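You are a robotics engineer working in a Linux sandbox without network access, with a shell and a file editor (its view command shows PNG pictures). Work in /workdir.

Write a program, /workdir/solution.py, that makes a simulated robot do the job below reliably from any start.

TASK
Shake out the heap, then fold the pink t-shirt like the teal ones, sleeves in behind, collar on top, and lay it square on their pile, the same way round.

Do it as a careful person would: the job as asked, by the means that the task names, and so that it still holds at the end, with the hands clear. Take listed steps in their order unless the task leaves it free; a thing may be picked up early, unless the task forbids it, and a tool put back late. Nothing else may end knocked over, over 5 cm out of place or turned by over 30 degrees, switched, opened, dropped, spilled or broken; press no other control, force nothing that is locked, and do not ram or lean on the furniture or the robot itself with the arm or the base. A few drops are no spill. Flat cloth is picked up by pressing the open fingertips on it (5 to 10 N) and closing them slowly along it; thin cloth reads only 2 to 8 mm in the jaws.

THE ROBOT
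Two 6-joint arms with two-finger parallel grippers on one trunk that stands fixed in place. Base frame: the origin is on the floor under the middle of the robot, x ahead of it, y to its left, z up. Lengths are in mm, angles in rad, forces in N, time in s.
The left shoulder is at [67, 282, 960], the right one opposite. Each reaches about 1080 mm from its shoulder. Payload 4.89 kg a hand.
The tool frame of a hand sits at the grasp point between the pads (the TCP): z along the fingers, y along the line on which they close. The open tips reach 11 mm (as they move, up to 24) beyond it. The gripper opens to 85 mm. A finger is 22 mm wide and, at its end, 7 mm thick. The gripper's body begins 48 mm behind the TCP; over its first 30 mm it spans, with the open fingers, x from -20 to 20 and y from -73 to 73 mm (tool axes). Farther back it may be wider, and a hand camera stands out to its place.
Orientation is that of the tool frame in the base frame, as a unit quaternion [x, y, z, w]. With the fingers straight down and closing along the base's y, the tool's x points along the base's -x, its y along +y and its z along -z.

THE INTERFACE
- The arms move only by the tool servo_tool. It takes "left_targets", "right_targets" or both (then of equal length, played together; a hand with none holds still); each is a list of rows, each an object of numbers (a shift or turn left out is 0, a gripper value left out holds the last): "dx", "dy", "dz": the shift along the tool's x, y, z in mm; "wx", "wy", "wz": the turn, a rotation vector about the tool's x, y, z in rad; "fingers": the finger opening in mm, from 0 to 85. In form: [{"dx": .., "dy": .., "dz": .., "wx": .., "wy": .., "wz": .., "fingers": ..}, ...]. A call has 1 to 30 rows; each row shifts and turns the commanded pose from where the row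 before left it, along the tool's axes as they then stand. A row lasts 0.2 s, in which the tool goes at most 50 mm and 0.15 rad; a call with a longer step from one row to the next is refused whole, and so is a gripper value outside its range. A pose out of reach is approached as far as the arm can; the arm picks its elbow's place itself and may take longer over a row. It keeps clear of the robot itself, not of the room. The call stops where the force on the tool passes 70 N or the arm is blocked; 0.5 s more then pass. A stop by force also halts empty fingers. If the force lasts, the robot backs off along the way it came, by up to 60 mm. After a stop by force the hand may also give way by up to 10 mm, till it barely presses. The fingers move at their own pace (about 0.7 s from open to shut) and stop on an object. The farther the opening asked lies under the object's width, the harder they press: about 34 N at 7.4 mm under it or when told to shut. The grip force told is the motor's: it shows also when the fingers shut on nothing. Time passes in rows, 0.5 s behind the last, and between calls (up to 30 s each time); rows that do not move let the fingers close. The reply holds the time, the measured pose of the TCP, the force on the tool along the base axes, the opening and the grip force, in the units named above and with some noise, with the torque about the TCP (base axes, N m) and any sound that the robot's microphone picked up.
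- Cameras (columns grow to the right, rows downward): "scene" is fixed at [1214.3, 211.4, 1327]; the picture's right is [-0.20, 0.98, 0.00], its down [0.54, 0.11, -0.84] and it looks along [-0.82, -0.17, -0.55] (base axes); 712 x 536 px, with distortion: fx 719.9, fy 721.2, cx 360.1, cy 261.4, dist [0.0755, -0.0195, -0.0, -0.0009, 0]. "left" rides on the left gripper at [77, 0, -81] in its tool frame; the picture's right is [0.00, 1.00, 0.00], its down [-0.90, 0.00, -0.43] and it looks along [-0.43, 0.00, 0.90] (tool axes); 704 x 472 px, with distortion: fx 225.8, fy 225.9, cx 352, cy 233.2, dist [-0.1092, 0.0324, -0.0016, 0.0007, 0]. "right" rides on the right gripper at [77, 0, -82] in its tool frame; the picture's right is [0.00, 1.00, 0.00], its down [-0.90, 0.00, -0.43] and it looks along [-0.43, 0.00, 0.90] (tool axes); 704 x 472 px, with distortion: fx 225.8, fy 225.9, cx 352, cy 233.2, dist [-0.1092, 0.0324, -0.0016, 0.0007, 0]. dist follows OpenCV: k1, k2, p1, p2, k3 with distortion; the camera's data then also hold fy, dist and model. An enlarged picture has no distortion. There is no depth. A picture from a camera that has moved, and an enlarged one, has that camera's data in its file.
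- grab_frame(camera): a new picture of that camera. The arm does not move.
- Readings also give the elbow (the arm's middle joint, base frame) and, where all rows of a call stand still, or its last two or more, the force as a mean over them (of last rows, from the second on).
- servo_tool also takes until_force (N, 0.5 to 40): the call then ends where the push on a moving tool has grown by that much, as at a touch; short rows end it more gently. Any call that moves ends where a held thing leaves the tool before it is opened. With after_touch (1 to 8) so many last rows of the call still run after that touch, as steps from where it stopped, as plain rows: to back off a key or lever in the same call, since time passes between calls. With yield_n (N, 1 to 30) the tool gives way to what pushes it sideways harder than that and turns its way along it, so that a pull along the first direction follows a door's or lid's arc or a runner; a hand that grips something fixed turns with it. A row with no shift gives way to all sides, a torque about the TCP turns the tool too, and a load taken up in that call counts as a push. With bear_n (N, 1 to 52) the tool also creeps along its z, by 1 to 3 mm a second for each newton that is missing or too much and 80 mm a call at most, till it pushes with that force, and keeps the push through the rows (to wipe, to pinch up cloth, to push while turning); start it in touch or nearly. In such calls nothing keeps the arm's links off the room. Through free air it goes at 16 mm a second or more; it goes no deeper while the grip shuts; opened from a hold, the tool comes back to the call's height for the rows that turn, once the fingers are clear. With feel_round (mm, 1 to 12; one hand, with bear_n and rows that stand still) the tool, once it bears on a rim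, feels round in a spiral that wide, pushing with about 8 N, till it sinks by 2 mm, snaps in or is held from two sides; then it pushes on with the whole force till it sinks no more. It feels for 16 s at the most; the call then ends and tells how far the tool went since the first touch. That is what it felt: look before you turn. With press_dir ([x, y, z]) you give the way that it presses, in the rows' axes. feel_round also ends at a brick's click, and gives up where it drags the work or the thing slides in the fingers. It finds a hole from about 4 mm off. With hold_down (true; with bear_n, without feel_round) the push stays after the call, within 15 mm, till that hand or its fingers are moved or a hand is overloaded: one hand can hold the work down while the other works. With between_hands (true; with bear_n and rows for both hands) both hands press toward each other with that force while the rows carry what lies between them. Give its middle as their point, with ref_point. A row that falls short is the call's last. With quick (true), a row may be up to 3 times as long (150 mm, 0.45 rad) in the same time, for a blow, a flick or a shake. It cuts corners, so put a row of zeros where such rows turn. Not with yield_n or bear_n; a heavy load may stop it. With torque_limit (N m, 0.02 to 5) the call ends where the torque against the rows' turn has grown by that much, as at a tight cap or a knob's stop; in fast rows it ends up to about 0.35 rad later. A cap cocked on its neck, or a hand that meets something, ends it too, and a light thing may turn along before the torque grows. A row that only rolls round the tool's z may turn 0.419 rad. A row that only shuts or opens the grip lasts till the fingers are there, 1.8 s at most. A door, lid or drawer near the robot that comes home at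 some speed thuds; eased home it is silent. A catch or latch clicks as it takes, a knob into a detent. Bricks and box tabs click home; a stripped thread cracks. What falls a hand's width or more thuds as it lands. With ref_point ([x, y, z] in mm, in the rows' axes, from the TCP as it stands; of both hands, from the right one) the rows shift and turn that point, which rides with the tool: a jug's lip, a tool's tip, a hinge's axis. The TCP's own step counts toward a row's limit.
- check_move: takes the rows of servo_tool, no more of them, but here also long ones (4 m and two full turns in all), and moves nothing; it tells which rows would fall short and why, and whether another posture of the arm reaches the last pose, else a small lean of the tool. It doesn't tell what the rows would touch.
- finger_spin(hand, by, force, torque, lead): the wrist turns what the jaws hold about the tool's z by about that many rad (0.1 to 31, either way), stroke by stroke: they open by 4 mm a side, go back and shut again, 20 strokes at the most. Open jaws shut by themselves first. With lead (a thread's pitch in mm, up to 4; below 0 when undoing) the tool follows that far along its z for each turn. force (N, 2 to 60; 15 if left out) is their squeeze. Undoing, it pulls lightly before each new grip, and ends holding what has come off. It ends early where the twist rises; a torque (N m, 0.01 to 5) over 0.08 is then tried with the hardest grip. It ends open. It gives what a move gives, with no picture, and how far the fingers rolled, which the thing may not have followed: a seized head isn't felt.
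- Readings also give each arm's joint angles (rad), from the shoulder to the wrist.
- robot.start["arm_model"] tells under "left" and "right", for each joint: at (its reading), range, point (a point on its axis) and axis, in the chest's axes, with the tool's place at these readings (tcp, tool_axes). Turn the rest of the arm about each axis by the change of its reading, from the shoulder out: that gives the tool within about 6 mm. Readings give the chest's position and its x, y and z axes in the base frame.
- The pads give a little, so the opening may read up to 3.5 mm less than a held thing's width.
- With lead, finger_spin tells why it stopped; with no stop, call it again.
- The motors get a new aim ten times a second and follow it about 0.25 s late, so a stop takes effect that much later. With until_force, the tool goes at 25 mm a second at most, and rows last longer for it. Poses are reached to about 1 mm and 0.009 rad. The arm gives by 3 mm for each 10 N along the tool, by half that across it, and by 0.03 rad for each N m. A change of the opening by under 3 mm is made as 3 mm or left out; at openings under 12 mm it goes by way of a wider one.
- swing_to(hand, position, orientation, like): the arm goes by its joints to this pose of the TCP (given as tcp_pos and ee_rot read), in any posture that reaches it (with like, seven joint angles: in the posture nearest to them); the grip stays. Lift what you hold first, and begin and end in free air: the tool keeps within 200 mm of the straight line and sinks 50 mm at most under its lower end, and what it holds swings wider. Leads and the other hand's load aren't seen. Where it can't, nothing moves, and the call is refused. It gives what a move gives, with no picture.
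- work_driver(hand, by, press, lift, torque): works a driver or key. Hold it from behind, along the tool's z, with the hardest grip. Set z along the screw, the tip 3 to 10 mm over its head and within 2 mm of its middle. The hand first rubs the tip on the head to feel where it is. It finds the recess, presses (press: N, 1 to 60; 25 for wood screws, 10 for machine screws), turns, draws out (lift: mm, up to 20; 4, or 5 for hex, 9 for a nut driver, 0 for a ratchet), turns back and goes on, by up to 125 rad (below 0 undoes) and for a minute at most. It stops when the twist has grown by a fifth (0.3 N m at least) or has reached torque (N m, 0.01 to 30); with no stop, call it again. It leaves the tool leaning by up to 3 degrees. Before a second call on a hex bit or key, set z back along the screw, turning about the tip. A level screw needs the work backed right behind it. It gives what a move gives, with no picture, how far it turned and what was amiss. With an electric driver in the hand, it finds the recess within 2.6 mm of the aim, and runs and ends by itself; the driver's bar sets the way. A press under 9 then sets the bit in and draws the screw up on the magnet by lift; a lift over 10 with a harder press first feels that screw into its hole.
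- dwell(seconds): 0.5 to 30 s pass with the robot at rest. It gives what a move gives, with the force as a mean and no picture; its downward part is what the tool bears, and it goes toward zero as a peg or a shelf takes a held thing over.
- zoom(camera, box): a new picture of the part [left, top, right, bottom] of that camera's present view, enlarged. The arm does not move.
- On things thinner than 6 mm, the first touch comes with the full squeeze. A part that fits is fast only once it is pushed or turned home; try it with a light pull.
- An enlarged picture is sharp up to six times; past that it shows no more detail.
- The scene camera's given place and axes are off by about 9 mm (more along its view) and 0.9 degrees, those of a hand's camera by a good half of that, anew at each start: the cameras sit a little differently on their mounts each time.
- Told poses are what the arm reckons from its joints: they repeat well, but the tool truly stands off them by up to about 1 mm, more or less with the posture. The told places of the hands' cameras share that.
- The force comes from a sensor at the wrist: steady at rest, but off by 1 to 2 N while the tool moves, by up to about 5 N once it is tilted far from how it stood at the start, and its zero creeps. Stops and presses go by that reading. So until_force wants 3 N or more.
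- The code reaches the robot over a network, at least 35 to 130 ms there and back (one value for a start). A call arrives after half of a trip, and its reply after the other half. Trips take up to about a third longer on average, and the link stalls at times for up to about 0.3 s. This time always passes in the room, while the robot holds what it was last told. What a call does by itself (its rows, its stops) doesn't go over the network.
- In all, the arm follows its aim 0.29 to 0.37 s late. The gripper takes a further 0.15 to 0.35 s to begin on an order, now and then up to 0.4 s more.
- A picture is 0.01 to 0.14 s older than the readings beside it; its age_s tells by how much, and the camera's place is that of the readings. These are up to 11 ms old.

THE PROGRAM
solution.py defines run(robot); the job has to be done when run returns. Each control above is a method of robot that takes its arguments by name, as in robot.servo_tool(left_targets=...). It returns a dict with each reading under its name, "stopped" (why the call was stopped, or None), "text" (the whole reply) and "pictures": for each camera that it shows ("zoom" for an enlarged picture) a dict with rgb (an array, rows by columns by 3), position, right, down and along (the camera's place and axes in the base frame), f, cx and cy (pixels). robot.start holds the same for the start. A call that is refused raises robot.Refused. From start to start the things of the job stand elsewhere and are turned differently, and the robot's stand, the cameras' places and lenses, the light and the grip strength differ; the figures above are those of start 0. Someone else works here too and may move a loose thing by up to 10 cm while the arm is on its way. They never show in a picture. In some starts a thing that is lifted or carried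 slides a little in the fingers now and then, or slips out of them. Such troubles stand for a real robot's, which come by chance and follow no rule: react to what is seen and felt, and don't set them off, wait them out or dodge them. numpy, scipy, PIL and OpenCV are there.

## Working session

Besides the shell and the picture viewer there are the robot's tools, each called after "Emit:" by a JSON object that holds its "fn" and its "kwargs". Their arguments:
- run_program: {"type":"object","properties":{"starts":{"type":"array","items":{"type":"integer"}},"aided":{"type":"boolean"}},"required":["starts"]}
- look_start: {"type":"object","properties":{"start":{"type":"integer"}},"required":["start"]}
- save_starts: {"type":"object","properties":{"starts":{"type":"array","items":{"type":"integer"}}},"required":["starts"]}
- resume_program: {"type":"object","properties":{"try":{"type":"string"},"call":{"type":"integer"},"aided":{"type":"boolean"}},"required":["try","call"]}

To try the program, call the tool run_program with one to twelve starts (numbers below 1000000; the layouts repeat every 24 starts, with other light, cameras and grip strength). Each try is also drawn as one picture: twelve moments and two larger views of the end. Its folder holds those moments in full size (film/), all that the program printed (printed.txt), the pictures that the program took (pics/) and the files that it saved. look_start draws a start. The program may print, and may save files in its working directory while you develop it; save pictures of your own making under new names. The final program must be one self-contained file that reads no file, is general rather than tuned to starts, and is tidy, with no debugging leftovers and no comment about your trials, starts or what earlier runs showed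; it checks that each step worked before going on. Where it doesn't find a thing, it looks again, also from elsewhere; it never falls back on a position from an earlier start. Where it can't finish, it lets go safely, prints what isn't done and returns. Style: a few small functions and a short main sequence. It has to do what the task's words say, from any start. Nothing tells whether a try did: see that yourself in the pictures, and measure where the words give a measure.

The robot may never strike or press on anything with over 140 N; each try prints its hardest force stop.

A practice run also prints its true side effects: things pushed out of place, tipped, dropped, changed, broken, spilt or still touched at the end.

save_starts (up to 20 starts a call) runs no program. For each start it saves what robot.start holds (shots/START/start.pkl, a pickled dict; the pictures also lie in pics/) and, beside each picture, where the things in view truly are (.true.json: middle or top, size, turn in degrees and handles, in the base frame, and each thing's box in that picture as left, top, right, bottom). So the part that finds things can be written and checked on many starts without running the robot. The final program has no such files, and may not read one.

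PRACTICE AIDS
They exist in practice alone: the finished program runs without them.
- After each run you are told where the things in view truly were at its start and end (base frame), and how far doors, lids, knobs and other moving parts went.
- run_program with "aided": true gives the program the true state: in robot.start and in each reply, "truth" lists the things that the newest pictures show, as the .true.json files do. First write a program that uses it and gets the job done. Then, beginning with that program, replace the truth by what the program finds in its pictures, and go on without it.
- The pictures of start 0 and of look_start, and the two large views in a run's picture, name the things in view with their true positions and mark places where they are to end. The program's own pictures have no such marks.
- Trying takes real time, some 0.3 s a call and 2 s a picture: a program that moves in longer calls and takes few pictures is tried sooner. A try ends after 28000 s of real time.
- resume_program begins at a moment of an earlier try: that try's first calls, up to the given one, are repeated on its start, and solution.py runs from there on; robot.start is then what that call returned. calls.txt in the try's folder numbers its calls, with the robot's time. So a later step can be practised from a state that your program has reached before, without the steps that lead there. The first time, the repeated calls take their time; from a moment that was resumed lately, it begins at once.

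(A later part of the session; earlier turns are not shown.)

```bash
cd /workdir; cat src/c_see.py src/d_job.py
```

```text
# ---------------------------------------------------------------- seeing

def project(picture, points):
    """Pixel columns and rows of points in the base frame; -1 for those far out of view."""
    offset = np.asarray(points, np.float32) - np.float32(picture["position"])
    depth = np.maximum(offset @ np.float32(picture["along"]), 1e-3)
    x, y = (np.clip(offset @ np.float32(picture[axis]) / depth, -3, 3) for axis in ("right", "down"))
    k1, k2, p1, p2, k3 = (float(k) for k in picture.get("dist", np.zeros(5)))
    r2 = x * x + y * y
    gain = 1 + r2 * (k1 + r2 * (k2 + r2 * k3))
    column = picture["cx"] + picture["f"] * (x * gain + 2 * p1 * x * y + p2 * (r2 + 2 * x * x))
    row = picture["cy"] + picture.get("fy", picture["f"]) * (y * gain + 2 * p2 * x * y + p1 * (r2 + 2 * y * y))
    return np.where(r2 < 6, column, -1).astype(np.float32), np.where(r2 < 6, row, -1).astype(np.float32)


class TopView:
    """A picture redrawn as seen from straight above on a level plane, with masks of its colours."""

    def __init__(self, picture, middle, height, half=360.0, cell=1.5):
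        self.origin, self.cell = np.asarray(middle, float) - half, cell
        steps = np.arange(0, 2 * half, cell)
        self.places = np.stack(np.meshgrid(steps, steps), -1) + self.origin
        points = np.concatenate([self.places, np.full(self.places.shape[:2] + (1,), height)], -1)
        rgb = cv2.remap(np.ascontiguousarray(picture["rgb"]), *project(picture, points), cv2.INTER_LINEAR)
        self.seen = rgb.any(-1)
        smooth = cv2.GaussianBlur(rgb, (0, 0), 0.8).astype(np.float32)
        self.hsv = cv2.cvtColor(smooth, cv2.COLOR_RGB2HSV)
        woody = self.coloured(10, 50, 0.15, 70)
        if woody.mean() > 0.005:            # the table top tells the light's colour and strength
            smooth *= np.float32([180, 142, 114]) / np.median(smooth[woody], axis=0)
            self.hsv = cv2.cvtColor(smooth, cv2.COLOR_RGB2HSV)
        self.masks = {"wood": self.coloured(10, 50, 0.18, 80), "teal": self.coloured(165, 212, 0.3, 50),
                      "pink": self.coloured(290, 340, 0.3, 25) | self.coloured(290, 346, 0.3, 165)}

    def coloured(self, low, high, least_saturation, least_value):
        hue, saturation, value = cv2.split(self.hsv)
        return (hue > low) & (hue < high) & (saturation > least_saturation) & (value > least_value)

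    def disc(self, radius):
        return cv2.getStructuringElement(cv2.MORPH_ELLIPSE, (2 * int(radius / self.cell) + 1,) * 2)

    def shrunk(self, mask, by):
        return cv2.erode(mask.astype(np.uint8), self.disc(by), borderValue=0) > 0

    def blob(self, mask, grain=4.0):
        """The largest patch of a mask, without specks and holes."""
        labels, count = ndimage.label(cv2.morphologyEx(mask.astype(np.uint8), cv2.MORPH_OPEN, self.disc(grain)))
        if not count:
            return mask & False
        return ndimage.binary_fill_holes(labels == 1 + np.argmax(np.bincount(labels.ravel())[1:]))

    def outline(self, mask):
        contours = cv2.findContours(mask.astype(np.uint8), cv2.RETR_EXTERNAL, cv2.CHAIN_APPROX_NONE)[0]
        return max(contours, key=len)[:, 0] * self.cell + self.origin


class Patch:
    """The largest thing of one colour in a view."""

    def __init__(self, view, colour, where=True):
        mask = view.blob(view.masks[colour] & where)
        self.points, self.area = view.places[mask], mask.sum() * view.cell ** 2
        if self.area < 5000:
            raise Trouble(f"nothing {colour} is in view")
        self.middle, self.outline = self.points.mean(0), view.outline(mask)
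        self.whole = not (mask & ~view.shrunk(view.seen, 5)).any()
        self.print = view.places[view.shrunk(mask, 8) & view.shrunk(~view.masks[colour], 2)]
        self.shows_print = len(self.print) * view.cell ** 2 > 200

    def box(self, near):
        """The frame in the middle of the least rectangle round it, at about a given bearing, and its half sides."""
        frames = [Frame((0, 0), near + turn) for turn in np.radians(np.arange(-45, 45, 0.5))]
        frame = min(frames, key=lambda frame: np.ptp(frame.of(self.outline), axis=0).prod())
        local = frame.of(self.outline)
        return Frame(frame.at(*midway(local)), frame.angle), np.ptp(local, axis=0) / 2

    def folded_box(self):
        """The box of a folded shirt, heading away from the collar: the sloping shoulders leave that end emptiest."""
        def filled(frame, half):
            return (frame.of(self.points)[:, 0] < 25 - half[0]).sum() / half[1]
        first = self.box(0.0)[0].angle
        return min((self.box(first + quarter * np.pi / 2) for quarter in range(4)), key=lambda box: filled(*box))


def sighting(pictures):
    """The level at which the pictures agree best on the pink and the teal, and where these are at that level."""
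    best = 0.6, None
    for level in range(550, 1000, 15):
        views = [TopView(picture, (750, 100), level, half=850, cell=9) for picture in pictures]
        seen, score, places = sum(view.seen * 1 for view in views), 0.0, []
        for colour in ("pink", "teal"):
            votes = sum(view.masks[colour] * 1 for view in views)
            mask = views[0].blob(votes >= 2, 18)
            if mask.sum() * views[0].cell ** 2 > 8000:
                places.append(np.average(views[0].places[mask], axis=0, weights=votes[mask]))
                near = norm(views[0].places - places[-1]) < 300
                score += (votes * (votes - 1))[mask].sum() / (votes * (seen - 1))[near].sum()
        if len(places) == 2 and score > best[0]:
            best = score, (level, *places)
    return best[1]


# ---------------------------------------------------------------- the work place

class Job:
    """What is known of the table, the pile and the shirt, and the moves by which it is found out."""

    def __init__(self, robot):
        self.robot, self.rig = robot, Rig(robot)
        self.table = min(pose[2] for pose in self.rig.pose.values()) - 300      # until it is seen and felt
        self.rim = None                     # corners of the table top
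        self.pile = self.pile_half = self.pile_top = None
        self.shirt = None                   # where it was last seen or put
        self.camera_shift = {}

    def on_table(self, points):
        """How far points lie inside the table's rim."""
        inward = across(unit(np.roll(self.rim, -1, 0) - self.rim))
        return (points @ inward.T - (self.rim * inward).sum(-1)).min(-1)

    def off_board(self, points):
        return (np.abs(self.pile.of(points)) - self.pile_half).max(-1) - BOARD

    def clear(self, points):
        return np.minimum(self.on_table(points), self.off_board(points))

    def floor(self, points):
        return np.where(self.off_board(points) < 0, self.pile_top, self.table)

    def aside(self, hand, poses, place):
        """A pose for the other hand that keeps it away from this one's poses and from the work at a place."""
        busy = np.vstack(self.rig.arm[hand].links(np.array(poses))[1])
        work = np.array([[*place, self.table + 100, 290]])
        arm = self.rig.arm[OTHER[hand]]
        rests = [arm.base[:2] + 430 * heading(-arm.inward * outward) for outward in (-0.3, 0, 0.3, 0.6, 0.9)]
        options = np.array([self.rig.pose[OTHER[hand]]] + [arm.upright(rest, self.table + 320) for rest in rests])
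        spheres = arm.links(options)[1]
        return options[np.argmax(4 * np.minimum(gap(spheres, busy), 50) + np.minimum(gap(spheres[:, 11:], work), 50))]

    def travel(self, goals, fingers):
        for margin in (10, 40):
            steps = route(self.rig.arm, self.rig.pose, goals, margin)
            ways = {hand: [] for hand in HANDS}
            for a, b in zip(steps, steps[1:]):
                rows = max(max(norm(b[hand][:3] - a[hand][:3]) / 115, norm(b[hand][3:] - a[hand][3:]) / 0.4)
                           for hand in HANDS)
                for hand in HANDS:
                    ways[hand].extend(self.rig.arm[hand].swing(a[hand], b[hand], 2 + int(rows)))
            if self.rig.dash({hand: way[1:] for hand, way in ways.items()}, fingers=fingers):
                return
        raise Trouble("a hand did not get to its place")

    def send(self, hand, pose, place, fingers=70):
        self.travel({hand: pose, OTHER[hand]: self.aside(hand, [pose], place)}, fingers)

    def picture(self, hand, wide=False):
        if wide:
            picture = self.robot.grab_frame(camera=hand)["pictures"][hand]
        else:
            picture = self.robot.zoom(camera=hand, box=VIEW)["pictures"]["zoom"]
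        shift = tool_axes(self.rig.pose[hand])[:, :2] @ self.camera_shift.get(hand, np.zeros(2))
        return {**picture, "position": picture["position"] - shift}

    def search(self, pictures):
        """The rough level and places of the shirt and the pile; the hands look round until both are found."""
        for swing in (0.0, 0.6, -0.6):
            angles = {hand: swing + 0.2 * self.rig.arm[hand].inward for hand in HANDS}
            self.travel({hand: np.r_[self.rig.arm[hand].base[:2] + 450 * heading(angle), self.table + 480, angle, 0, 0]
                         for hand, angle in angles.items()}, 85)
            pictures = pictures + [self.picture(hand, wide=True) for hand in HANDS]
            if found := sighting(pictures):
                return found
        raise Trouble("the shirt and the pile were not both found")

    def calibrate(self, hand, place, colour):
        """Finds how a hand's camera sits: seen from one spot, a thing must not move as the hand turns."""
        arm, middles, turns = self.rig.arm[hand], [], []
        for _ in range(6):
            outward = place - arm.base[:2]
            spot = arm.base[:2] + unit(outward) * np.clip(norm(outward), 430, 660)
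            yaw = bearing(outward) + (-1.3 if middles else 1.3)
            self.send(hand, np.r_[spot + CAMERA[0] * heading(yaw), self.table + 435, yaw, 0, 0], place)
            view = TopView(self.picture(hand), place, self.table + 20)
            patch = Patch(view, colour, norm(view.places - place) < 280)
            if not patch.whole:
                place, middles, turns = patch.middle, [], []
                continue
            middles.append(patch.middle)
            turns.append(tool_axes(self.rig.pose[hand])[:2, :2])
            if len(middles) == 2:
                self.camera_shift[hand] = np.linalg.solve(turns[0] - turns[1], middles[0] - middles[1])
                return view, np.mean(middles, axis=0)
        raise Trouble(f"the {hand} camera gets no whole view")

    def feel(self, hand, place, start):
        """The height of what lies at a place, felt from a given height downward."""
        pose = self.rig.arm[hand].upright(place, self.table + HOVER + 20)
        self.send(hand, pose, place, fingers=0)
        self.rig.go({hand: [np.r_[pose[:2], start, pose[3:]]]})
        if self.rig.go({hand: [moved(self.rig.pose[hand], up=-200)]}, step=10, until_force=4):
            raise Trouble("nothing was felt under the hand")
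        height = self.rig.pose[hand][2]
        self.rig.dash({hand: [pose]})
        return height

    def viewpoint(self, place):
        """The hand and the pose that give the steepest view of a place."""
        def options():
            for hand, tilt in itertools.product(self.camera_shift, (0, 0.12, 0.24, 0.36, 0.48, -0.12, -0.24)):
                arm = self.rig.arm[hand]
                yaw = bearing(place - arm.base[:2])
                pose = np.r_[0, 0, 0, yaw, tilt * heading(yaw)]
                camera = np.r_[place - 520 * np.sin(tilt + 0.14) * heading(yaw), self.table + 520 * np.cos(tilt)]
                pose[:3] = camera - tool_axes(pose) @ (CAMERA - TIP * UP)
                away = norm(pose[:2] - self.rig.pose[hand][:2])
                yield shortfall(arm.links(pose)[0]) + 3 * abs(tilt) + away / 1500, hand, pose
        return min(options(), key=lambda option: option[0])[1:]

    def look(self, place, colour, height):
        """The whole of the pink or teal thing that is expected at a place, its outline taken at a given height."""
        for _ in range(3):
            self.eye, pose = self.viewpoint(place)
            self.send(self.eye, pose, place)
            view = TopView(self.picture(self.eye), place, height)
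            try:
                patch = Patch(view, colour, self.rim is None or self.on_table(view.places) > -70)
            except Trouble:
                place = self.search([])[1 + (colour == "teal")]
                continue
            if patch.whole and np.abs(patch.outline - place).max() < 350:
                return patch
            place = patch.middle
        raise Trouble(f"no whole view of the {colour} cloth")

    def look_at_shirt(self, thickness=2.0):
        patch = self.look(self.shirt, "pink", self.table + thickness)
        self.shirt = midway(patch.outline)
        return patch

    def look_at_pile(self, place):
        self.pile, self.pile_half = self.look(place, "teal", self.pile_top - 14).folded_box()

    def table_in_view(self):
        """Points on the outline of the table top round the hand that looked last."""
        picture = self.picture(self.eye, wide=True)
        view = TopView(picture, picture["position"][:2], self.table, half=600, cell=3)
        near = norm(view.places - picture["position"][:2]) < 590
        return view.outline(view.blob(np.any(list(view.masks.values()), axis=0) & near, 15))

    def explore(self):
        level, self.shirt, pile = self.search(list(self.robot.start["pictures"].values()))
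        self.table = level - 20
        hand = min(HANDS, key=lambda hand: self.rig.arm[hand].distance(pile))
        view, pile = self.calibrate(hand, pile, "teal")
        self.pile_top = self.feel(hand, pile, self.table + HOVER)
        bare = view.places[view.shrunk(view.masks["wood"], 35) & (norm(view.places - pile) > 220)]
        spot = bare[np.argmin(np.abs(self.rig.arm[hand].distance(bare) - 580) + norm(bare - pile))]
        self.table = self.feel(hand, spot, self.pile_top)
        self.look_at_pile(pile)
        outline = self.table_in_view()
        if self.rig.arm[OTHER[hand]].distance(self.shirt) < 850:
            self.shirt = self.calibrate(OTHER[hand], self.shirt, "pink")[1]
        heap = self.look_at_shirt()
        outline = np.vstack([outline, self.table_in_view()])
        self.rim = cv2.convexHull(np.float32(outline))[:, 0].astype(float)
        return heap

    def let_go(self):
        """Puts down what is held, opens the hands and lifts them clear."""
        poses = self.rig.pose
        lowered = {hand: [moved(pose, up=min(self.floor(pose[:2]) + 30 - pose[2], 0))] for hand, pose in poses.items()
                   if self.rim is not None and 0 < self.rig.reading[hand + "_gripper_width"] - HOLDING < 15}
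        if lowered:
            self.rig.go(lowered)
        self.rig.play({hand: [poses[hand]] for hand in HANDS}, fingers=40)
        self.rig.go({hand: [moved(pose, up=max(self.table + HOVER + 50 - pose[2], 0))] for hand, pose in poses.items()})


# ---------------------------------------------------------------- pinching and carrying

class Move:
    """Cloth pinched up by one hand or two and carried along their tracks.

    A track has rows of x, y, height over the table and the bearing from the cloth's edge inward; it starts
    at the point that is held. One finger stays on that point while the other sweeps in from beyond the edge,
    or, crosswise, the fingers close on it from both sides.
    """

    def __init__(self, job, tracks, opening=44, thickness=0.0, crosswise=False, twists=(0, 0.35, -0.35)):
        self.job, self.rig, self.tracks = job, job.rig, tracks
        self.opening, self.thickness, self.crosswise = opening, thickness, crosswise
        self.cost, self.ways = np.inf, {}
        for hands in itertools.permutations(HANDS, len(tracks)):
            cost, ways = postures([list(self.offers(hand, track, twists)) for hand, track in zip(hands, tracks)])
            if cost < self.cost:
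                self.cost, self.ways = cost, dict(zip(hands, ways))

    def offers(self, hand, track, twists):
        arm = self.rig.arm[hand]
        for twist in twists:
            jaws = track[:, 3] + twist * np.linspace(1, 0, len(track))
            stops = np.c_[track[:, :2], self.job.table + track[:, 2], jaws + (0 if self.crosswise else np.pi / 2)]
            landing = stops[0] - np.r_[heading(jaws[0]) * (0 if self.crosswise else self.opening / 2), 0, 0]
            stops = np.vstack([landing, landing, stops, stops[-1]])
            stops[[0, -1], 2] = self.job.table + HOVER
            roll = np.mean(stops[:, 3] - arm.azimuth(stops))
            for turn in np.pi * np.arange(-4, 5):
                if abs(roll + turn) < 2.95:
                    yield Way(arm, stops + [0, 0, 0, turn], self.job.floor, 6 * twist ** 2)

    def pinch(self):
        if self.cost >= OUT_OF_REACH:
            raise Trouble("the cloth is out of reach")
        goals = {hand: way[0] for hand, way in self.ways.items()}
        if len(goals) == 1:
            (hand, way), = self.ways.items()
            goals[OTHER[hand]] = self.job.aside(hand, way, self.job.shirt)
        self.job.travel(goals, self.opening)
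        empty = list(self.ways)
        for attempt in range(3):
            self.close(empty, attempt)
            empty = [hand for hand in self.ways if not self.rig.holds(hand)]
            if not empty:
                return
        self.release()
        raise Trouble("the fingers did not catch the cloth")

    def close(self, hands, attempt):
        """Presses the open fingertips on the cloth and shuts them along it, further in at each attempt."""
        rig, landing, shut = self.rig, {}, {}
        shorter = TIP + 32.4 - np.sqrt(57.15 ** 2 - (self.opening / 2 - 5.3) ** 2)      # open fingers stand back
        for (hand, way), track in zip(self.ways.items(), self.tracks):
            inward = heading(track[0, 3])
            further, tilt = 9 * attempt * inward, self.thickness / self.opening * inward
            up = self.thickness / 2 - 1 - attempt
            shut[hand] = moved(way[2], further, up, tilt)
            landing[hand] = moved(way[1], further, up, tilt)
            landing[hand][:3] += shorter * tool_axes(landing[hand])[:, 2]
        if attempt:
            rig.go({hand: [moved(rig.pose[hand], up=12), moved(landing[hand], up=35)] for hand in hands},
                   fingers=self.opening)
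        rig.go({hand: [moved(landing[hand], up=20)] * 2 for hand in hands})
        free = {hand: rig.push(hand) for hand in hands}
        for hand in hands:
            rig.pose[hand][:3] = rig.measured(hand)[:3]
        rig.go({hand: [landing[hand]] for hand in hands})
        missing = {hand: max(8 - (rig.push(hand) - free[hand]), 0) for hand in hands}
        if max(missing.values()) > 3:
            for hand in hands:
                landing[hand][2] -= 0.35 * missing[hand]
                shut[hand][2] -= 0.35 * missing[hand]
            rig.go({hand: [landing[hand]] for hand in hands})
        rig.play({hand: [(landing[hand] + shut[hand]) / 2, shut[hand], shut[hand]] for hand in hands}, fingers=0)
        if any(rig.reading[hand + "_gripper_width"] > 10 for hand in hands):
            rig.play({hand: [rig.pose[hand]] for hand in hands}, fingers=0)

    def carry(self, first=1, last=None, step=38.0):
        """Follows some rows of the tracks. If a hand loses the cloth, takes it back the way it came."""
        paths = self.rig.paths({hand: way[2:-1][first:last] for hand, way in self.ways.items()}, step)
        paths = {hand: np.vstack([self.rig.pose[hand], path]) for hand, path in paths.items()}
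        row = 0
        for _ in range(3):
            arrived = self.rig.play({hand: path[row + 1:] for hand, path in paths.items()})
            row = np.argmin(sum(norm(path[:-1, :3] - self.rig.pose[hand][:3]) for hand, path in paths.items()))
            if not all(self.rig.holds(hand) for hand in paths):
                break
            if arrived:
                return
        self.rig.go({hand: np.vstack([path[row::-1], self.ways[hand][first + 1:2:-1], moved(self.ways[hand][2], up=12)])
                     for hand, path in paths.items()})
        self.release()
        raise Trouble("the cloth could not be carried all the way")

    def stretch(self, row, slack):
        """Pulls the hands apart toward a row of the tracks until the cloth is taut, and keeps nearly that span."""
        poses, ways = self.rig.pose, {hand: way[2 + row:] for hand, way in self.ways.items()}
        self.rig.go({hand: way[:1] for hand, way in ways.items()}, step=10, until_force=3)
        apart = ways["left"][0, :2] - ways["right"][0, :2]
        middle = (ways["left"][:, :2] + ways["right"][:, :2]) / 2
        half = (norm(poses["left"][:2] - poses["right"][:2]) - slack) / 2 * unit(apart)
        ways["left"][:, :2], ways["right"][:, :2] = middle + half, middle - half

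    def shake(self, row):
        """Swings the hands to and fro between a row of the tracks and the next."""
        self.rig.dash({hand: way[2 + row + np.array([0, 1, 0, 1, 1])] for hand, way in self.ways.items()})

    def release(self):
        poses = {hand: self.rig.pose[hand] for hand in self.ways}
        self.rig.play({hand: [pose] for hand, pose in poses.items()}, fingers=26)
        self.rig.dash({hand: [moved(pose, up=35), moved(pose, up=max(self.job.table + HOVER - pose[2], 50))]
                       for hand, pose in poses.items()})

    def do(self):
        self.pinch()
        self.carry()
        self.release()


def track(places, heights, bearings):
    return np.c_[places, heights, np.unwrap(np.broadcast_to(bearings, len(places)))]


def fold_track(start, end, drop):
    """An arch that lays a point of the cloth over onto another."""
    shares, rises = np.array([0, 0.15, 0.4, 0.6, 0.88, 1]), np.array([0, 0.23, 0.4, 0.4, 0.21, 0])
    return track(start + np.outer(shares, end - start), drop * shares + norm(end - start) * rises, bearing(end - start))
```

```bash
cd /workdir; cat src/e_steps.py src/z_dbg.py; cat dev/looks.py
```

```text
# ---------------------------------------------------------------- the moves of each step
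# A shirt's frame has its origin in the middle of the hem and heads for the collar.

SIDES = (1, -1)


def between(start, end, shares):
    return [Frame(start.origin + share * (end.origin - start.origin),
                  start.angle + share * wrap(end.angle - start.angle)) for share in shares]


def shaking(job, lane, tips, middle):
    """Lifts the heap by two tips, which end left and right of the lane, and lays it down toward the collar's end."""
    inward = unit(middle - tips)
    held = tips + 31 * inward
    start = Frame(held.mean(0), bearing(across(held[1] - held[0])))
    frames = between(start, Frame(lane.at(20), lane.angle), (0.25, 0.5, 0.75, 1))
    halves = np.linspace(norm(held[0] - held[1]) / 2 + 15, 185, 5)[1:]
    along, aside, heights = np.array([(20, 222, 320), (65, 212, 320), (-25, 212, 310), (115, 212, 160), (270, 212, 25)]).T
    tracks = []
    for side, point, way_in in zip(SIDES, held, inward):
        places = np.vstack([point, point - 15 * way_in, *(frame.at(0, side * half) for frame, half in zip(frames, halves)),
                            lane.at(along, side * aside)])
        bearings = np.array([frame.angle for frame in frames] + [lane.angle] * 5) - side * np.pi / 2
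        tracks.append(track(places, np.r_[0, 120, 190, 250, 300, 320, heights], np.r_[[bearing(way_in)] * 2, bearings]))
    return Move(job, tracks, 45, crosswise=True, twists=(0, 0.5, -0.5))


def spreading(job, lane, corners):
    """Lifts the shirt by its hem until it hangs, and lays it down from the collar's end of the lane."""
    hem = Frame(corners.mean(0), bearing(across(corners[1] - corners[0])))
    frames = between(hem, Frame(lane.at(400), lane.angle), (0.3, 0.65))
    along, aside, heights = np.array([(400, 125, 440), (400, 155, 440), (465, 140, 415), (450, 140, 365),
                                      (236, 140, 188), (22, 140, 12)]).T
    tracks = []
    for side, corner in zip(SIDES, corners):
        held = corner + np.array([19, -13 * side]) @ hem.axes
        places = np.vstack([held, *(frame.at(0, 125 * side) for frame in frames), lane.at(along, side * aside)])
        bearings = [frame.angle for frame in (hem, *frames)] + [lane.angle] * 6
        tracks.append(track(places, np.r_[0, 170, 330, heights], bearings))
    return Move(job, tracks)


def on_bare_table(job, held, inward, opening):
    """The held point, moved inward as far as the outer finger needs to land on the bare table."""
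    options = held + np.outer(np.arange(0, 90, 3), inward)
    return options[np.argmax(np.minimum(job.clear(options - (opening + 7) * inward), 5))]


def turning_in(job, shirt, points):
    """Folds points of the shirt's edge, given as along and aside, over the line of the pile's width."""
    tracks = []
    for along, aside in points:
        side, half = np.sign(aside), job.pile_half[1] + 1
        held = on_bare_table(job, shirt.at(along, aside - 22 * side), -side * shirt.axes[1], 44)
        end = min(2 * half - abs(shirt.of(held)[1]), half - 25)
        tracks.append(fold_track(held, shirt.at(along, side * end), 12))
    return Move(job, tracks)


def halving(job, shirt, shoulders, length):
    """Folds the collar's end over onto the hem by two points of the shoulders' edge."""
    tracks = []
    for along, aside in shoulders:
        held = on_bare_table(job, shirt.at(along - 29, aside), -shirt.axes[0], 54)
        tracks.append(fold_track(held, shirt.at(length - shirt.of(held)[0] - 8, aside), 24))
    return Move(job, tracks, 54, thickness=3.0, twists=(0, 0.3, -0.3, 0.55, -0.55))


def towing(job, packet, half_length):
    """Draws the folded shirt onto the pile by the middle of its fold, so that its tail trails in straight."""
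    pile, trail, rise = job.pile, 70, job.pile_top - job.table
    start, end = packet.at(half_length - 24 - trail), pile.at(half_length - 225 - trail)
    lead = norm(end - start) / 3
    knots = np.array([start, start + lead * packet.axes[0], end - lead * pile.axes[0], end])
    t = np.linspace(0, 1, 6)[:, None]
    middles = np.hstack([(1 - t) ** 3, 3 * t * (1 - t) ** 2, 3 * t * t * (1 - t), t ** 3]) @ knots
    headings = unit(np.hstack([(1 - t) ** 2, 2 * t * (1 - t), t * t]) @ np.diff(knots, axis=0))
    places = np.vstack([middles + trail * headings, pile.at(half_length - np.array([150, 20]))])
    heights = np.interp(norm(places - pile.at(half_length)), [20, 150, 225, 310], [rise + 14, rise + 70, rise + 70, 35])
    bearings = np.r_[bearing(headings), pile.angle, pile.angle] + np.pi
    return Move(job, [track(places, np.r_[0, heights[1:]], bearings)], 54, thickness=4.0, twists=(0,))


# ---------------------------------------------------------------- where to work

def lack(margin, scale):
    return np.square(np.minimum(margin, 0) / scale)


def strain(job, lanes, along, aside):
    """Rough cost of having the two hands on either side of lanes."""
    radii = np.array([[job.rig.arm[hand].distance(lanes.at(along, side * aside)) for hand, side in zip(HANDS, sides)]
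                      for sides in (SIDES, SIDES[::-1])])
    return (lack(850 - radii, 100) + lack(990 - radii, 15) + lack(radii - 400, 70)).sum(1).min(0)


def best_lane(job, angles, rough, exact):
    """The best lane: for each bearing the best place by a rough cost, and among these by the cost of the moves."""
    steps = np.arange(-800, 801, 10)
    origins = job.pile.at(*np.meshgrid(steps, steps))
    origins = origins[job.clear(origins) > -60]
    options = []
    for angle in angles:
        costs = rough(Frame(origins, angle))
        options.append((costs.min(), Frame(origins[costs.argmin()], angle)))
    best = np.inf, None
    for cost, lane in sorted(options, key=lambda option: option[0]):
        if cost + 1 < best[0]:
            best = min(best, (cost + 0.4 * exact(lane), lane), key=lambda option: option[0])
    return best[1]


def folding_lane(job):
    """Where to fold the shirt: on the bare table, in reach of both hands, and heading for the pile."""
    def rough(lanes):
        cost = 2 * strain(job, lanes, LENGTH - 20, 68) + strain(job, lanes, 22, 140)
        for side in SIDES:
            sleeve = lanes.at(0.75 * LENGTH, side * SLEEVE)
            cost += lack(job.clear(lanes.at(0, side * BODY)) + 5, 10)
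            cost += lack(job.clear(lanes.at(45, side * BODY)) - 30, 15)
            cost += lack(job.clear(lanes.at(LENGTH - 50, side * BODY)) - 20, 15)
            cost += lack(job.clear(lanes.at(LENGTH, side * 75)) - 25, 12)
            cost += lack(job.on_table(sleeve) + 10, 40) + lack(job.off_board(sleeve) - 10, 15)
        tow = job.pile.at(-195) - lanes.at(100)
        bends = np.square(wrap(bearing(tow) - lanes.angle)) + np.square(wrap(bearing(tow) - job.pile.angle))
        return cost + 6 * bends + lack(norm(tow) - 150, 50) + norm(tow) / 1000

    def exact(lane):
        cost = spreading(job, lane, lane.at(75, np.array([140, -140]))).cost
        cost += 2 * halving(job, lane, [(LENGTH - 18, 66 * side) for side in SIDES], LENGTH).cost
        for side in SIDES:
            cost += min(turning_in(job, lane, [(35, side * BODY), (0.75 * LENGTH, side * (SLEEVE - 20))]).cost, 8)
        return cost + towing(job, Frame(lane.at(LENGTH / 4), lane.angle), LENGTH / 4).cost

    return best_lane(job, job.pile.angle + np.radians(np.arange(-70, 71, 10)), rough, exact)


def shaking_lane(job, lane, tips, middle):
    """Where to shake the shirt out and lay it down, so that it can be taken on by its hem."""
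    def rough(lanes):
        cost = strain(job, lanes, 0, 215) + strain(job, lanes, 270, 215) + strain(job, lanes, 75, 140)
        for side in SIDES:
            sleeve = lanes.at(280, side * SLEEVE)
            cost += lack(job.clear(lanes.at(30, side * 140)) - 20, 12) + lack(job.clear(lanes.at(300, side * BODY)), 15)
            cost += lack(job.on_table(sleeve) + 20, 40) + lack(job.off_board(sleeve) - 10, 15)
        return cost + wrap(lanes.angle - lane.angle) ** 2 + norm(lanes.origin - lane.origin) / 500

    def exact(first):
        return shaking(job, first, tips, middle).cost + spreading(job, lane, first.at(75, np.array([140, -140]))).cost

    return best_lane(job, lane.angle + np.radians(np.arange(-90, 91, 15)), rough, exact)


# ---------------------------------------------------------------- the steps

def measure(patch, angle):
    """The frame, the length and the hem's half width of a shirt that lies lengthwise at about a bearing."""
    along = Frame((0, 0), angle).of(patch.outline)[:, 0]
    flanks = patch.outline[(along > along.min() + 25) & (along < midway(along))]
    frames = [Frame((0, 0), angle + turn) for turn in np.radians(np.arange(-25, 25.1, 0.5))]
    frame = min(frames, key=lambda frame: np.ptp(frame.of(flanks)[:, 1]))
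    (along, aside), flanks = frame.of(patch.outline).T, frame.of(flanks)[:, 1]
    hem = np.median(along[(np.abs(aside - midway(flanks)) < 70) & (along < midway(along))])
    return Frame(frame.at(hem, midway(flanks)), frame.angle), along.max() - hem, np.ptp(flanks) / 2


def hem_corners(patch, lane):
    local = lane.of(patch.outline)
    return patch.outline[[np.argmax(local @ (-1.5, side)) for side in SIDES]]


def shake_out(job, lane, heap, swap=False):
    """Hangs the shirt from the two points that stick out farthest, shakes it and lays it down."""
    distances = norm(heap.outline[:, None] - heap.outline)
    tips = heap.outline[list(np.unravel_index(distances.argmax(), distances.shape))]
    tips = tips[np.argsort(job.pile.of(tips)[:, 1] * (1 if swap else -1))]
    first = shaking_lane(job, lane, tips, heap.middle)
    move = shaking(job, first, tips, heap.middle)
    move.pinch()
    move.carry(1, 6, step=45)
    move.stretch(6, 8)
    move.shake(7)
    move.carry(9, step=45)
    move.release()
    job.shirt = first.at(170)
    return first


def spread(job, lane, corners):
    move = spreading(job, lane, corners)
    move.pinch()
    move.carry(1, 4, step=45)
    move.stretch(4, 4)
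    move.carry(5, step=40)
    move.release()
    job.shirt = lane.at(LENGTH / 2)


def sticking_out(job, shirt, patch, length, side):
    """The points to take on one side of the shirt: hem corner and cuff, or else its widest bulge."""
    along, aside = shirt.of(patch.outline).T
    out, limit = side * aside, job.pile_half[1] + 15
    points = []
    for part in ((along > 25) & (along < 50), along > length / 2):
        widest = part & (out > out[part].max() - 12)
        if out[part].max() > limit + 10:
            points.append((midway(along[widest]), side * out[part].max()))
    if not points and out.max() > limit:
        points.append((max(np.median(along[out > out.max() - 4]), 30), side * out.max()))
    return points


def fold_sides(job, lane, patch):
    """Turns both sides in, sleeves and all, until the shirt is a strip as wide as the pile."""
    shirt, length, _ = measure(patch, lane.angle)
    for _ in range(3):
        sides = [points for side in SIDES if (points := sticking_out(job, shirt, patch, length, side))]
        if not sides:
            break
        for points in sides:
            together = turning_in(job, shirt, points)
            for move in [together] if together.cost < OUT_OF_REACH else [turning_in(job, shirt, [p]) for p in points]:
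                with contextlib.suppress(Trouble):
                    move.do()
        patch = job.look_at_shirt(4.0)
    return patch


def fold_in_half(job, lane, patch):
    shirt, length, _ = measure(patch, lane.angle)
    along, aside = shirt.of(patch.outline).T
    chest = aside[(along > length - 90) & (along < length - 45)]
    places = midway(chest) + np.array(SIDES) * (np.ptp(chest) / 2 - 22)
    halving(job, shirt, [(along[np.abs(aside - place) < 6].max(), place) for place in places], length).do()
    job.shirt = shirt.at(length / 4)


def lay_on_pile(job, lane):
    job.look_at_pile(job.pile.origin)
    packet, half = job.look_at_shirt(8.0).box(lane.angle)
    towing(job, packet, half[0]).do()
    job.shirt = job.pile.origin


def run(robot):
    job = Job(robot)
    try:
        heap = job.explore()
        lane = folding_lane(job)
        first = shake_out(job, lane, heap)
        spread(job, lane, hem_corners(job.look_at_shirt(), first))
        fold_in_half(job, lane, fold_sides(job, lane, job.look_at_shirt()))
        lay_on_pile(job, lane)
        job.look(job.shirt, "pink", job.pile_top + 8)
    except (Trouble, robot.Refused) as trouble:
        job.let_go()
        print("Not done:", trouble)


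# ======== debugging wrapper
import time as _t, os as _os, pickle as _pk, traceback as _tb
_log=open('log.txt','w')
def LOG(*a): _log.write(' '.join(map(str,a))+'\n'); _log.flush()
class Spy:
    def __init__(s,robot): s._r=robot; s.start=robot.start; s.Refused=robot.Refused; s.n=0
    def __getattr__(s,name):
        def f(**kw):
            t=_t.time(); r=getattr(s._r,name)(**kw); s.n+=1
            if name=='servo_tool':
                hs=[h for h in('left','right') if h+'_targets' in kw]
                LOG(s.n,'t',r['clock'],'dt%.0f'%(_t.time()-t),'rows',len(kw[hs[0]+'_targets']),*[f"{h[0]}:{r[h+'_tcp_pos']} F{r[h+'_ft_force']} w{r[h+'_gripper_width']} g{r[h+'_finger_force']}" for h in hs],(r['stopped'] or '')[:150],*[l[:200] for l in r['text'].split('\n') if l.split(':')[0] not in r and 'joints allow' not in l and not l.startswith('stopped')])
            else: LOG(s.n,name,kw)
            return r
        return f
def _wrap(owner,name,after=None,before=None):
    get,put=(owner.__getitem__,owner.__setitem__) if isinstance(owner,dict) else (lambda n:getattr(owner,n),lambda n,v:setattr(owner,n,v))
    old=get(name)
    def new(*a,**k):
        if before: before(*a,**k)
        try: r=old(*a,**k)
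        except Trouble as e: LOG('TROUBLE in',name,':',e); raise
        if after: after(r,*a,**k)
        return r
    put(name,new)
_S={'tag':'start'}
def _pic(r,job,hand,wide=False):
    q=dict(r); q['rgb']=cv2.imencode('.png',r['rgb'])[1]; _pk.dump(q,open(f'p{job.robot.n:03d}_{"wide" if wide else "zoom"}.pkl','wb'))
def _looked(r,job,place,colour,height):
    LOG('LOOK',_S['tag'] if colour=='pink' else 'pile',job.robot.n,'at',*np.int32(midway(r.outline) if height<job.table+30 else job.pile.origin if job.pile else place),int(height)-2,'%.3f'%((_S['lane'].angle if 'lane' in _S and height<job.table+30 else job.pile.angle if job.pile else np.pi/2)-np.pi/2),'area',int(r.area),'print',len(r.print),job.eye)
_wrap(Job,'picture',_pic); _wrap(Job,'look',_looked)
_wrap(Job,'search',lambda r,*a:LOG('search',r))
_wrap(Job,'calibrate',lambda r,job,hand,*a:LOG('shift',hand,np.round(job.camera_shift[hand],1)))
_wrap(Job,'feel',lambda r,*a:LOG('felt %.1f'%r))
_wrap(Job,'look_at_pile',lambda r,job,p:LOG('PILE',np.round(job.pile.origin,1),'%.1f'%np.degrees(job.pile.angle),np.round(2*job.pile_half)))
_wrap(Job,'explore',lambda r,job:LOG('RIM',np.int32(job.rim).tolist()))
_wrap(Job,'travel')
_wrap(Move,'pinch',before=lambda m:LOG('MOVE cost %.1f'%m.cost,[(h[0],np.int32(w[2,:2]).tolist(),np.int32(w[-2,:2]).tolist(),'lean%.1f'%norm(w[2,4:]),'twist%.2f'%(wrap(2*(w[2,3]-t[0,3]+(0 if m.crosswise else np.pi/2)))/2)) for (h,w),t in zip(m.ways.items(),m.tracks)]))
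_wrap(Move,'carry'); _wrap(Move,'stretch',lambda r,m,*a:LOG('span %.0f'%norm(m.rig.pose['left'][:2]-m.rig.pose['right'][:2])))
_G=globals()
_wrap(_G,'route',lambda r,*a:len(r)>2 and LOG('route legs',len(r)-1))
_wrap(_G,'shaking_lane',lambda r,job,*a:(_S.update(first=r),LOG('FIRST',np.int32(r.origin),'rel %.0f'%np.degrees(r.angle-job.pile.angle))))
_wrap(_G,'folding_lane',lambda r,job:(_S.update(lane=r),LOG('LANE',np.int32(r.origin),'%.0f'%np.degrees(r.angle),'rel %.0f'%np.degrees(r.angle-job.pile.angle))))
_wrap(_G,'measure',lambda r,*a:LOG('measure',np.int32(r[0].origin),'%.1f'%np.degrees(r[0].angle),'L %.0f W %.0f'%(r[1],2*r[2])))
for _n,_tag in dict(shake_out='laid',spread='flat',fold_sides='strip',fold_in_half='half').items():
    _wrap(_G,_n,before=lambda *a,_n=_n,_tag=_tag,**k:(LOG('STEP',_n),_S.update(tag=_tag)))
_wrap(_G,'lay_on_pile',lambda *a,**k:_S.update(tag='placed'),lambda *a,**k:LOG('STEP lay_on_pile'))
_run=run
def run(robot):
    try: _run(Spy(robot))
    except Exception: LOG(_tb.format_exc()); raise
    LOG('END')
import sys,re; sys.path.insert(0,'/workdir/dev')
from cam import *
def view(p,c,z,turn,half=270,res=2.):
    s=np.arange(half,-half,-res); A,B=np.meshgrid(s,s,indexing='ij'); ca,sa=np.cos(turn),np.sin(turn)
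    u,v=project(p,np.stack([c[0]+A*ca-B*sa,c[1]+A*sa+B*ca,np.full(A.shape,z)],-1))
    return cv2.remap(p['rgb'],u.astype('f4'),v.astype('f4'),cv2.INTER_AREA)
def looks(d):
    out=[]
    for l in open(d+'/log.txt'):
        if l.startswith('LOOK'):
            t=l.split(); f=glob.glob(f'{d}/p{int(t[2]):03d}_*.pkl')
            if f: out.append((t[1],pk(f[0]),(float(t[4]),float(t[5])),float(t[6]),float(t[7])))
    return out
def var(d):
    v=[l for l in open(d+'/log.txt') if l.startswith('variant')]
    return v[0].strip()[8:] if v else ''
def runs(n): return sorted(glob.glob(f'/workdir/runs/{int(n):03d}_*'),key=lambda s:int(re.findall(r'start(\d+)',s)[0]))
if __name__=='__main__':
    import argparse; A=argparse.ArgumentParser(); A.add_argument('n'); A.add_argument('sel',nargs='*',type=int); A.add_argument('-t',default=''); A.add_argument('-r',type=float,default=2.); A.add_argument('-c',type=int,default=0); A.add_argument('-H',type=int,default=270); A=A.parse_args(); rows=[]
    for i,d in enumerate(runs(A.n)):
        if A.sel and i not in A.sel: continue
        r=[]
        for tag,p,c,z,turn in looks(d):
            if A.t and tag not in A.t.split(','): continue
            r.append(label(view(p,c,z+2,turn,A.H,A.r),tag+(' '+d.split('start')[1]+' '+var(d) if not r else '')))
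        if r: rows.append(r)
    if A.c: grid([im for r in rows for im in r],A.c)
    else:
        m=max(map(len,rows)); grid([im for r in rows for im in r+[rows[0][0]*0]*(m-len(r))],m)
```

```bash
cd /workdir; for d in runs/011_start*; do echo "== $d"; grep -E '^(PILE|LANE|FIRST|TROUBLE|measure|span|END)' $d/log.txt | tr '\n' ';'; echo; done; python3 dev/looks.py 11 0 1 2 3 4 5 -t start,laid,flat,strip,half,placed -r 2.6
```

```text
== runs/011_start864
PILE [470.9 313.2] 132.0 [192. 177.];LANE [884 -41] 132 rel 0;FIRST [814 111] rel 15;span 423;span 277;measure [873 -48] 129.5 L 389 W 291;measure [880 -46] 131.5 L 391 W 186;PILE [470.9 314.3] 132.0 [191. 178.];END;
== runs/011_start865
PILE [798.8 460.6] 176.0 [178. 192.];LANE [1042   72] 176 rel 0;FIRST [942  79] rel 0;span 416;span 278;measure [1034   64] 171.5 L 381 W 286;measure [1033   72] 170.5 L 378 W 209;PILE [799.3 460.6] 175.0 [177. 193.];END;
== runs/011_start866
PILE [696.  138.3] 83.0 [194. 180.];LANE [ 770 -404] 93 rel 10;FIRST [ 692 -385] rel -5;span 436;span 282;measure [ 783 -406] 94.0 L 395 W 294;measure [ 785 -408] 96.5 L 398 W 193;PILE [697.2 138.3] 172.0 [180. 194.];END;
== runs/011_start867
PILE [299.7 770.4] 225.5 [178. 194.];LANE [748 441] 156 rel -70;FIRST [748 399] rel -85;span 421;span 286;measure [749 455] 159.0 L 392 W 292;measure [748 457] 156.5 L 382 W 216;END;
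== runs/011_start871
PILE [389.1 659.4] 173.0 [182. 199.];LANE [863 258] 153 rel -20;FIRST [821 243] rel -20;span 419;span 287;measure [865 268] 153.5 L 391 W 291;measure [869 276] 156.0 L 394 W 214;PILE [388.9 659.1] 173.0 [182. 199.];END;
== runs/011_start872
PILE [327.4 661.3] 145.5 [197. 183.];LANE [740 292] 136 rel -10;FIRST [744 314] rel -10;span 424;span 290;measure [722 285] 131.5 L 370 W 285;measure [733 288] 133.5 L 381 W 199;PILE [327.6 662.3] 145.5 [198. 183.];END;
== runs/011_start875
PILE [447.2 703.3] 180.0 [175. 192.];LANE [887 283] 150 rel -30;FIRST [797 283] rel -30;span 416;span 279;measure [881 283] 150.0 L 383 W 291;measure [885 284] 149.5 L 383 W 210;PILE [446.5 703.3] 180.0 [175. 192.];END;
== runs/011_start879
PILE [647.9 105.6] 79.5 [196. 182.];LANE [ 697 -452] 90 rel 10;FIRST [ 617 -387] rel -20;span 419;span 279;measure [ 686 -453] 86.5 L 391 W 293;measure [ 691 -455] 90.0 L 387 W 194;PILE [647.8 105.7] 79.5 [196. 182.];END;
== runs/011_start881
PILE [734.8 170.7] 146.0 [182. 196.];LANE [ 804 -370] 96 rel -50;FIRST [ 637 -330] rel -50;span 410;span 277;measure [ 815 -368] 98.5 L 390 W 288;measure [ 819 -368] 103.0 L 392 W 213;PILE [734.3 171. ] 146.0 [182. 196.];END;
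== runs/011_start882
PILE [808.3 570.9] 174.0 [184. 199.];LANE [860  12] 104 rel -70;FIRST [938 185] rel 5;span 421;span 292;measure [879  21] 107.5 L 397 W 295;TROUBLE in pinch : the fingers did not catch the cloth;measure [872  19] 104.0 L 389 W 211;PILE [807.4 570.7] 85.0 [199. 183.];END;
== runs/011_start885
PILE [639.6 129.6] 94.5 [194. 180.];LANE [ 673 -429] 84 rel -10;FIRST [ 669 -379] rel -10;span 427;span 282;measure [ 667 -424] 82.5 L 384 W 295;measure [ 667 -426] 82.5 L 384 W 183;PILE [638.9 131.8] 94.5 [194. 180.];END;
== runs/011_start886
PILE [658.5 631.9] 167.5 [180. 197.];LANE [940 149] 138 rel -30;FIRST [859 198] rel 0;span 426;span 288;measure [930 139] 134.0 L 392 W 297;measure [923 132] 130.0 L 388 W 205;PILE [657.6 632.5] 168.5 [180. 196.];END;
```

View /tmp/m.png

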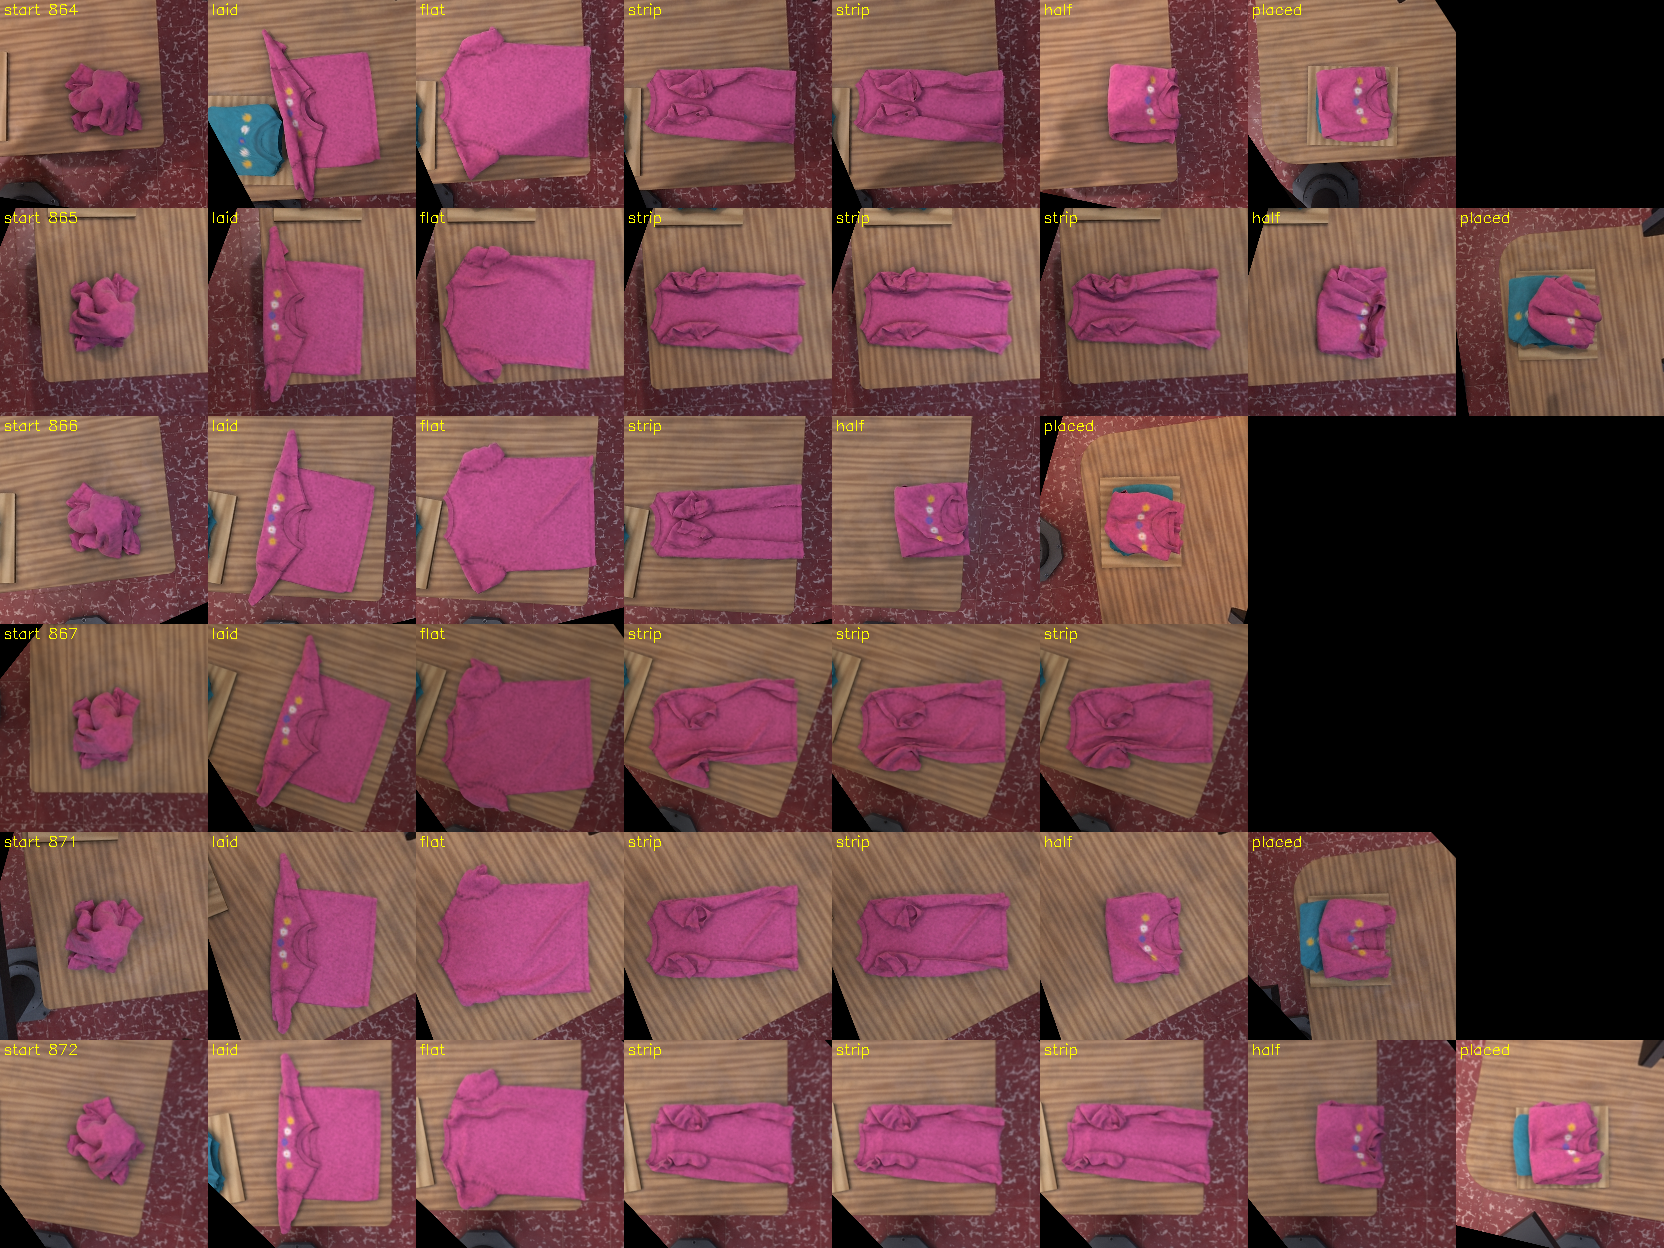

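```bash
cd /workdir; python3 dev/looks.py 11 6 7 8 9 10 11 -t start,laid,flat,strip,half,placed -r 2.6; cp /tmp/m.png /tmp/m1.png; python3 dev/looks.py 11 -t pile -r 1.1 -H 150 -c 6
```

```text
(no output)
```

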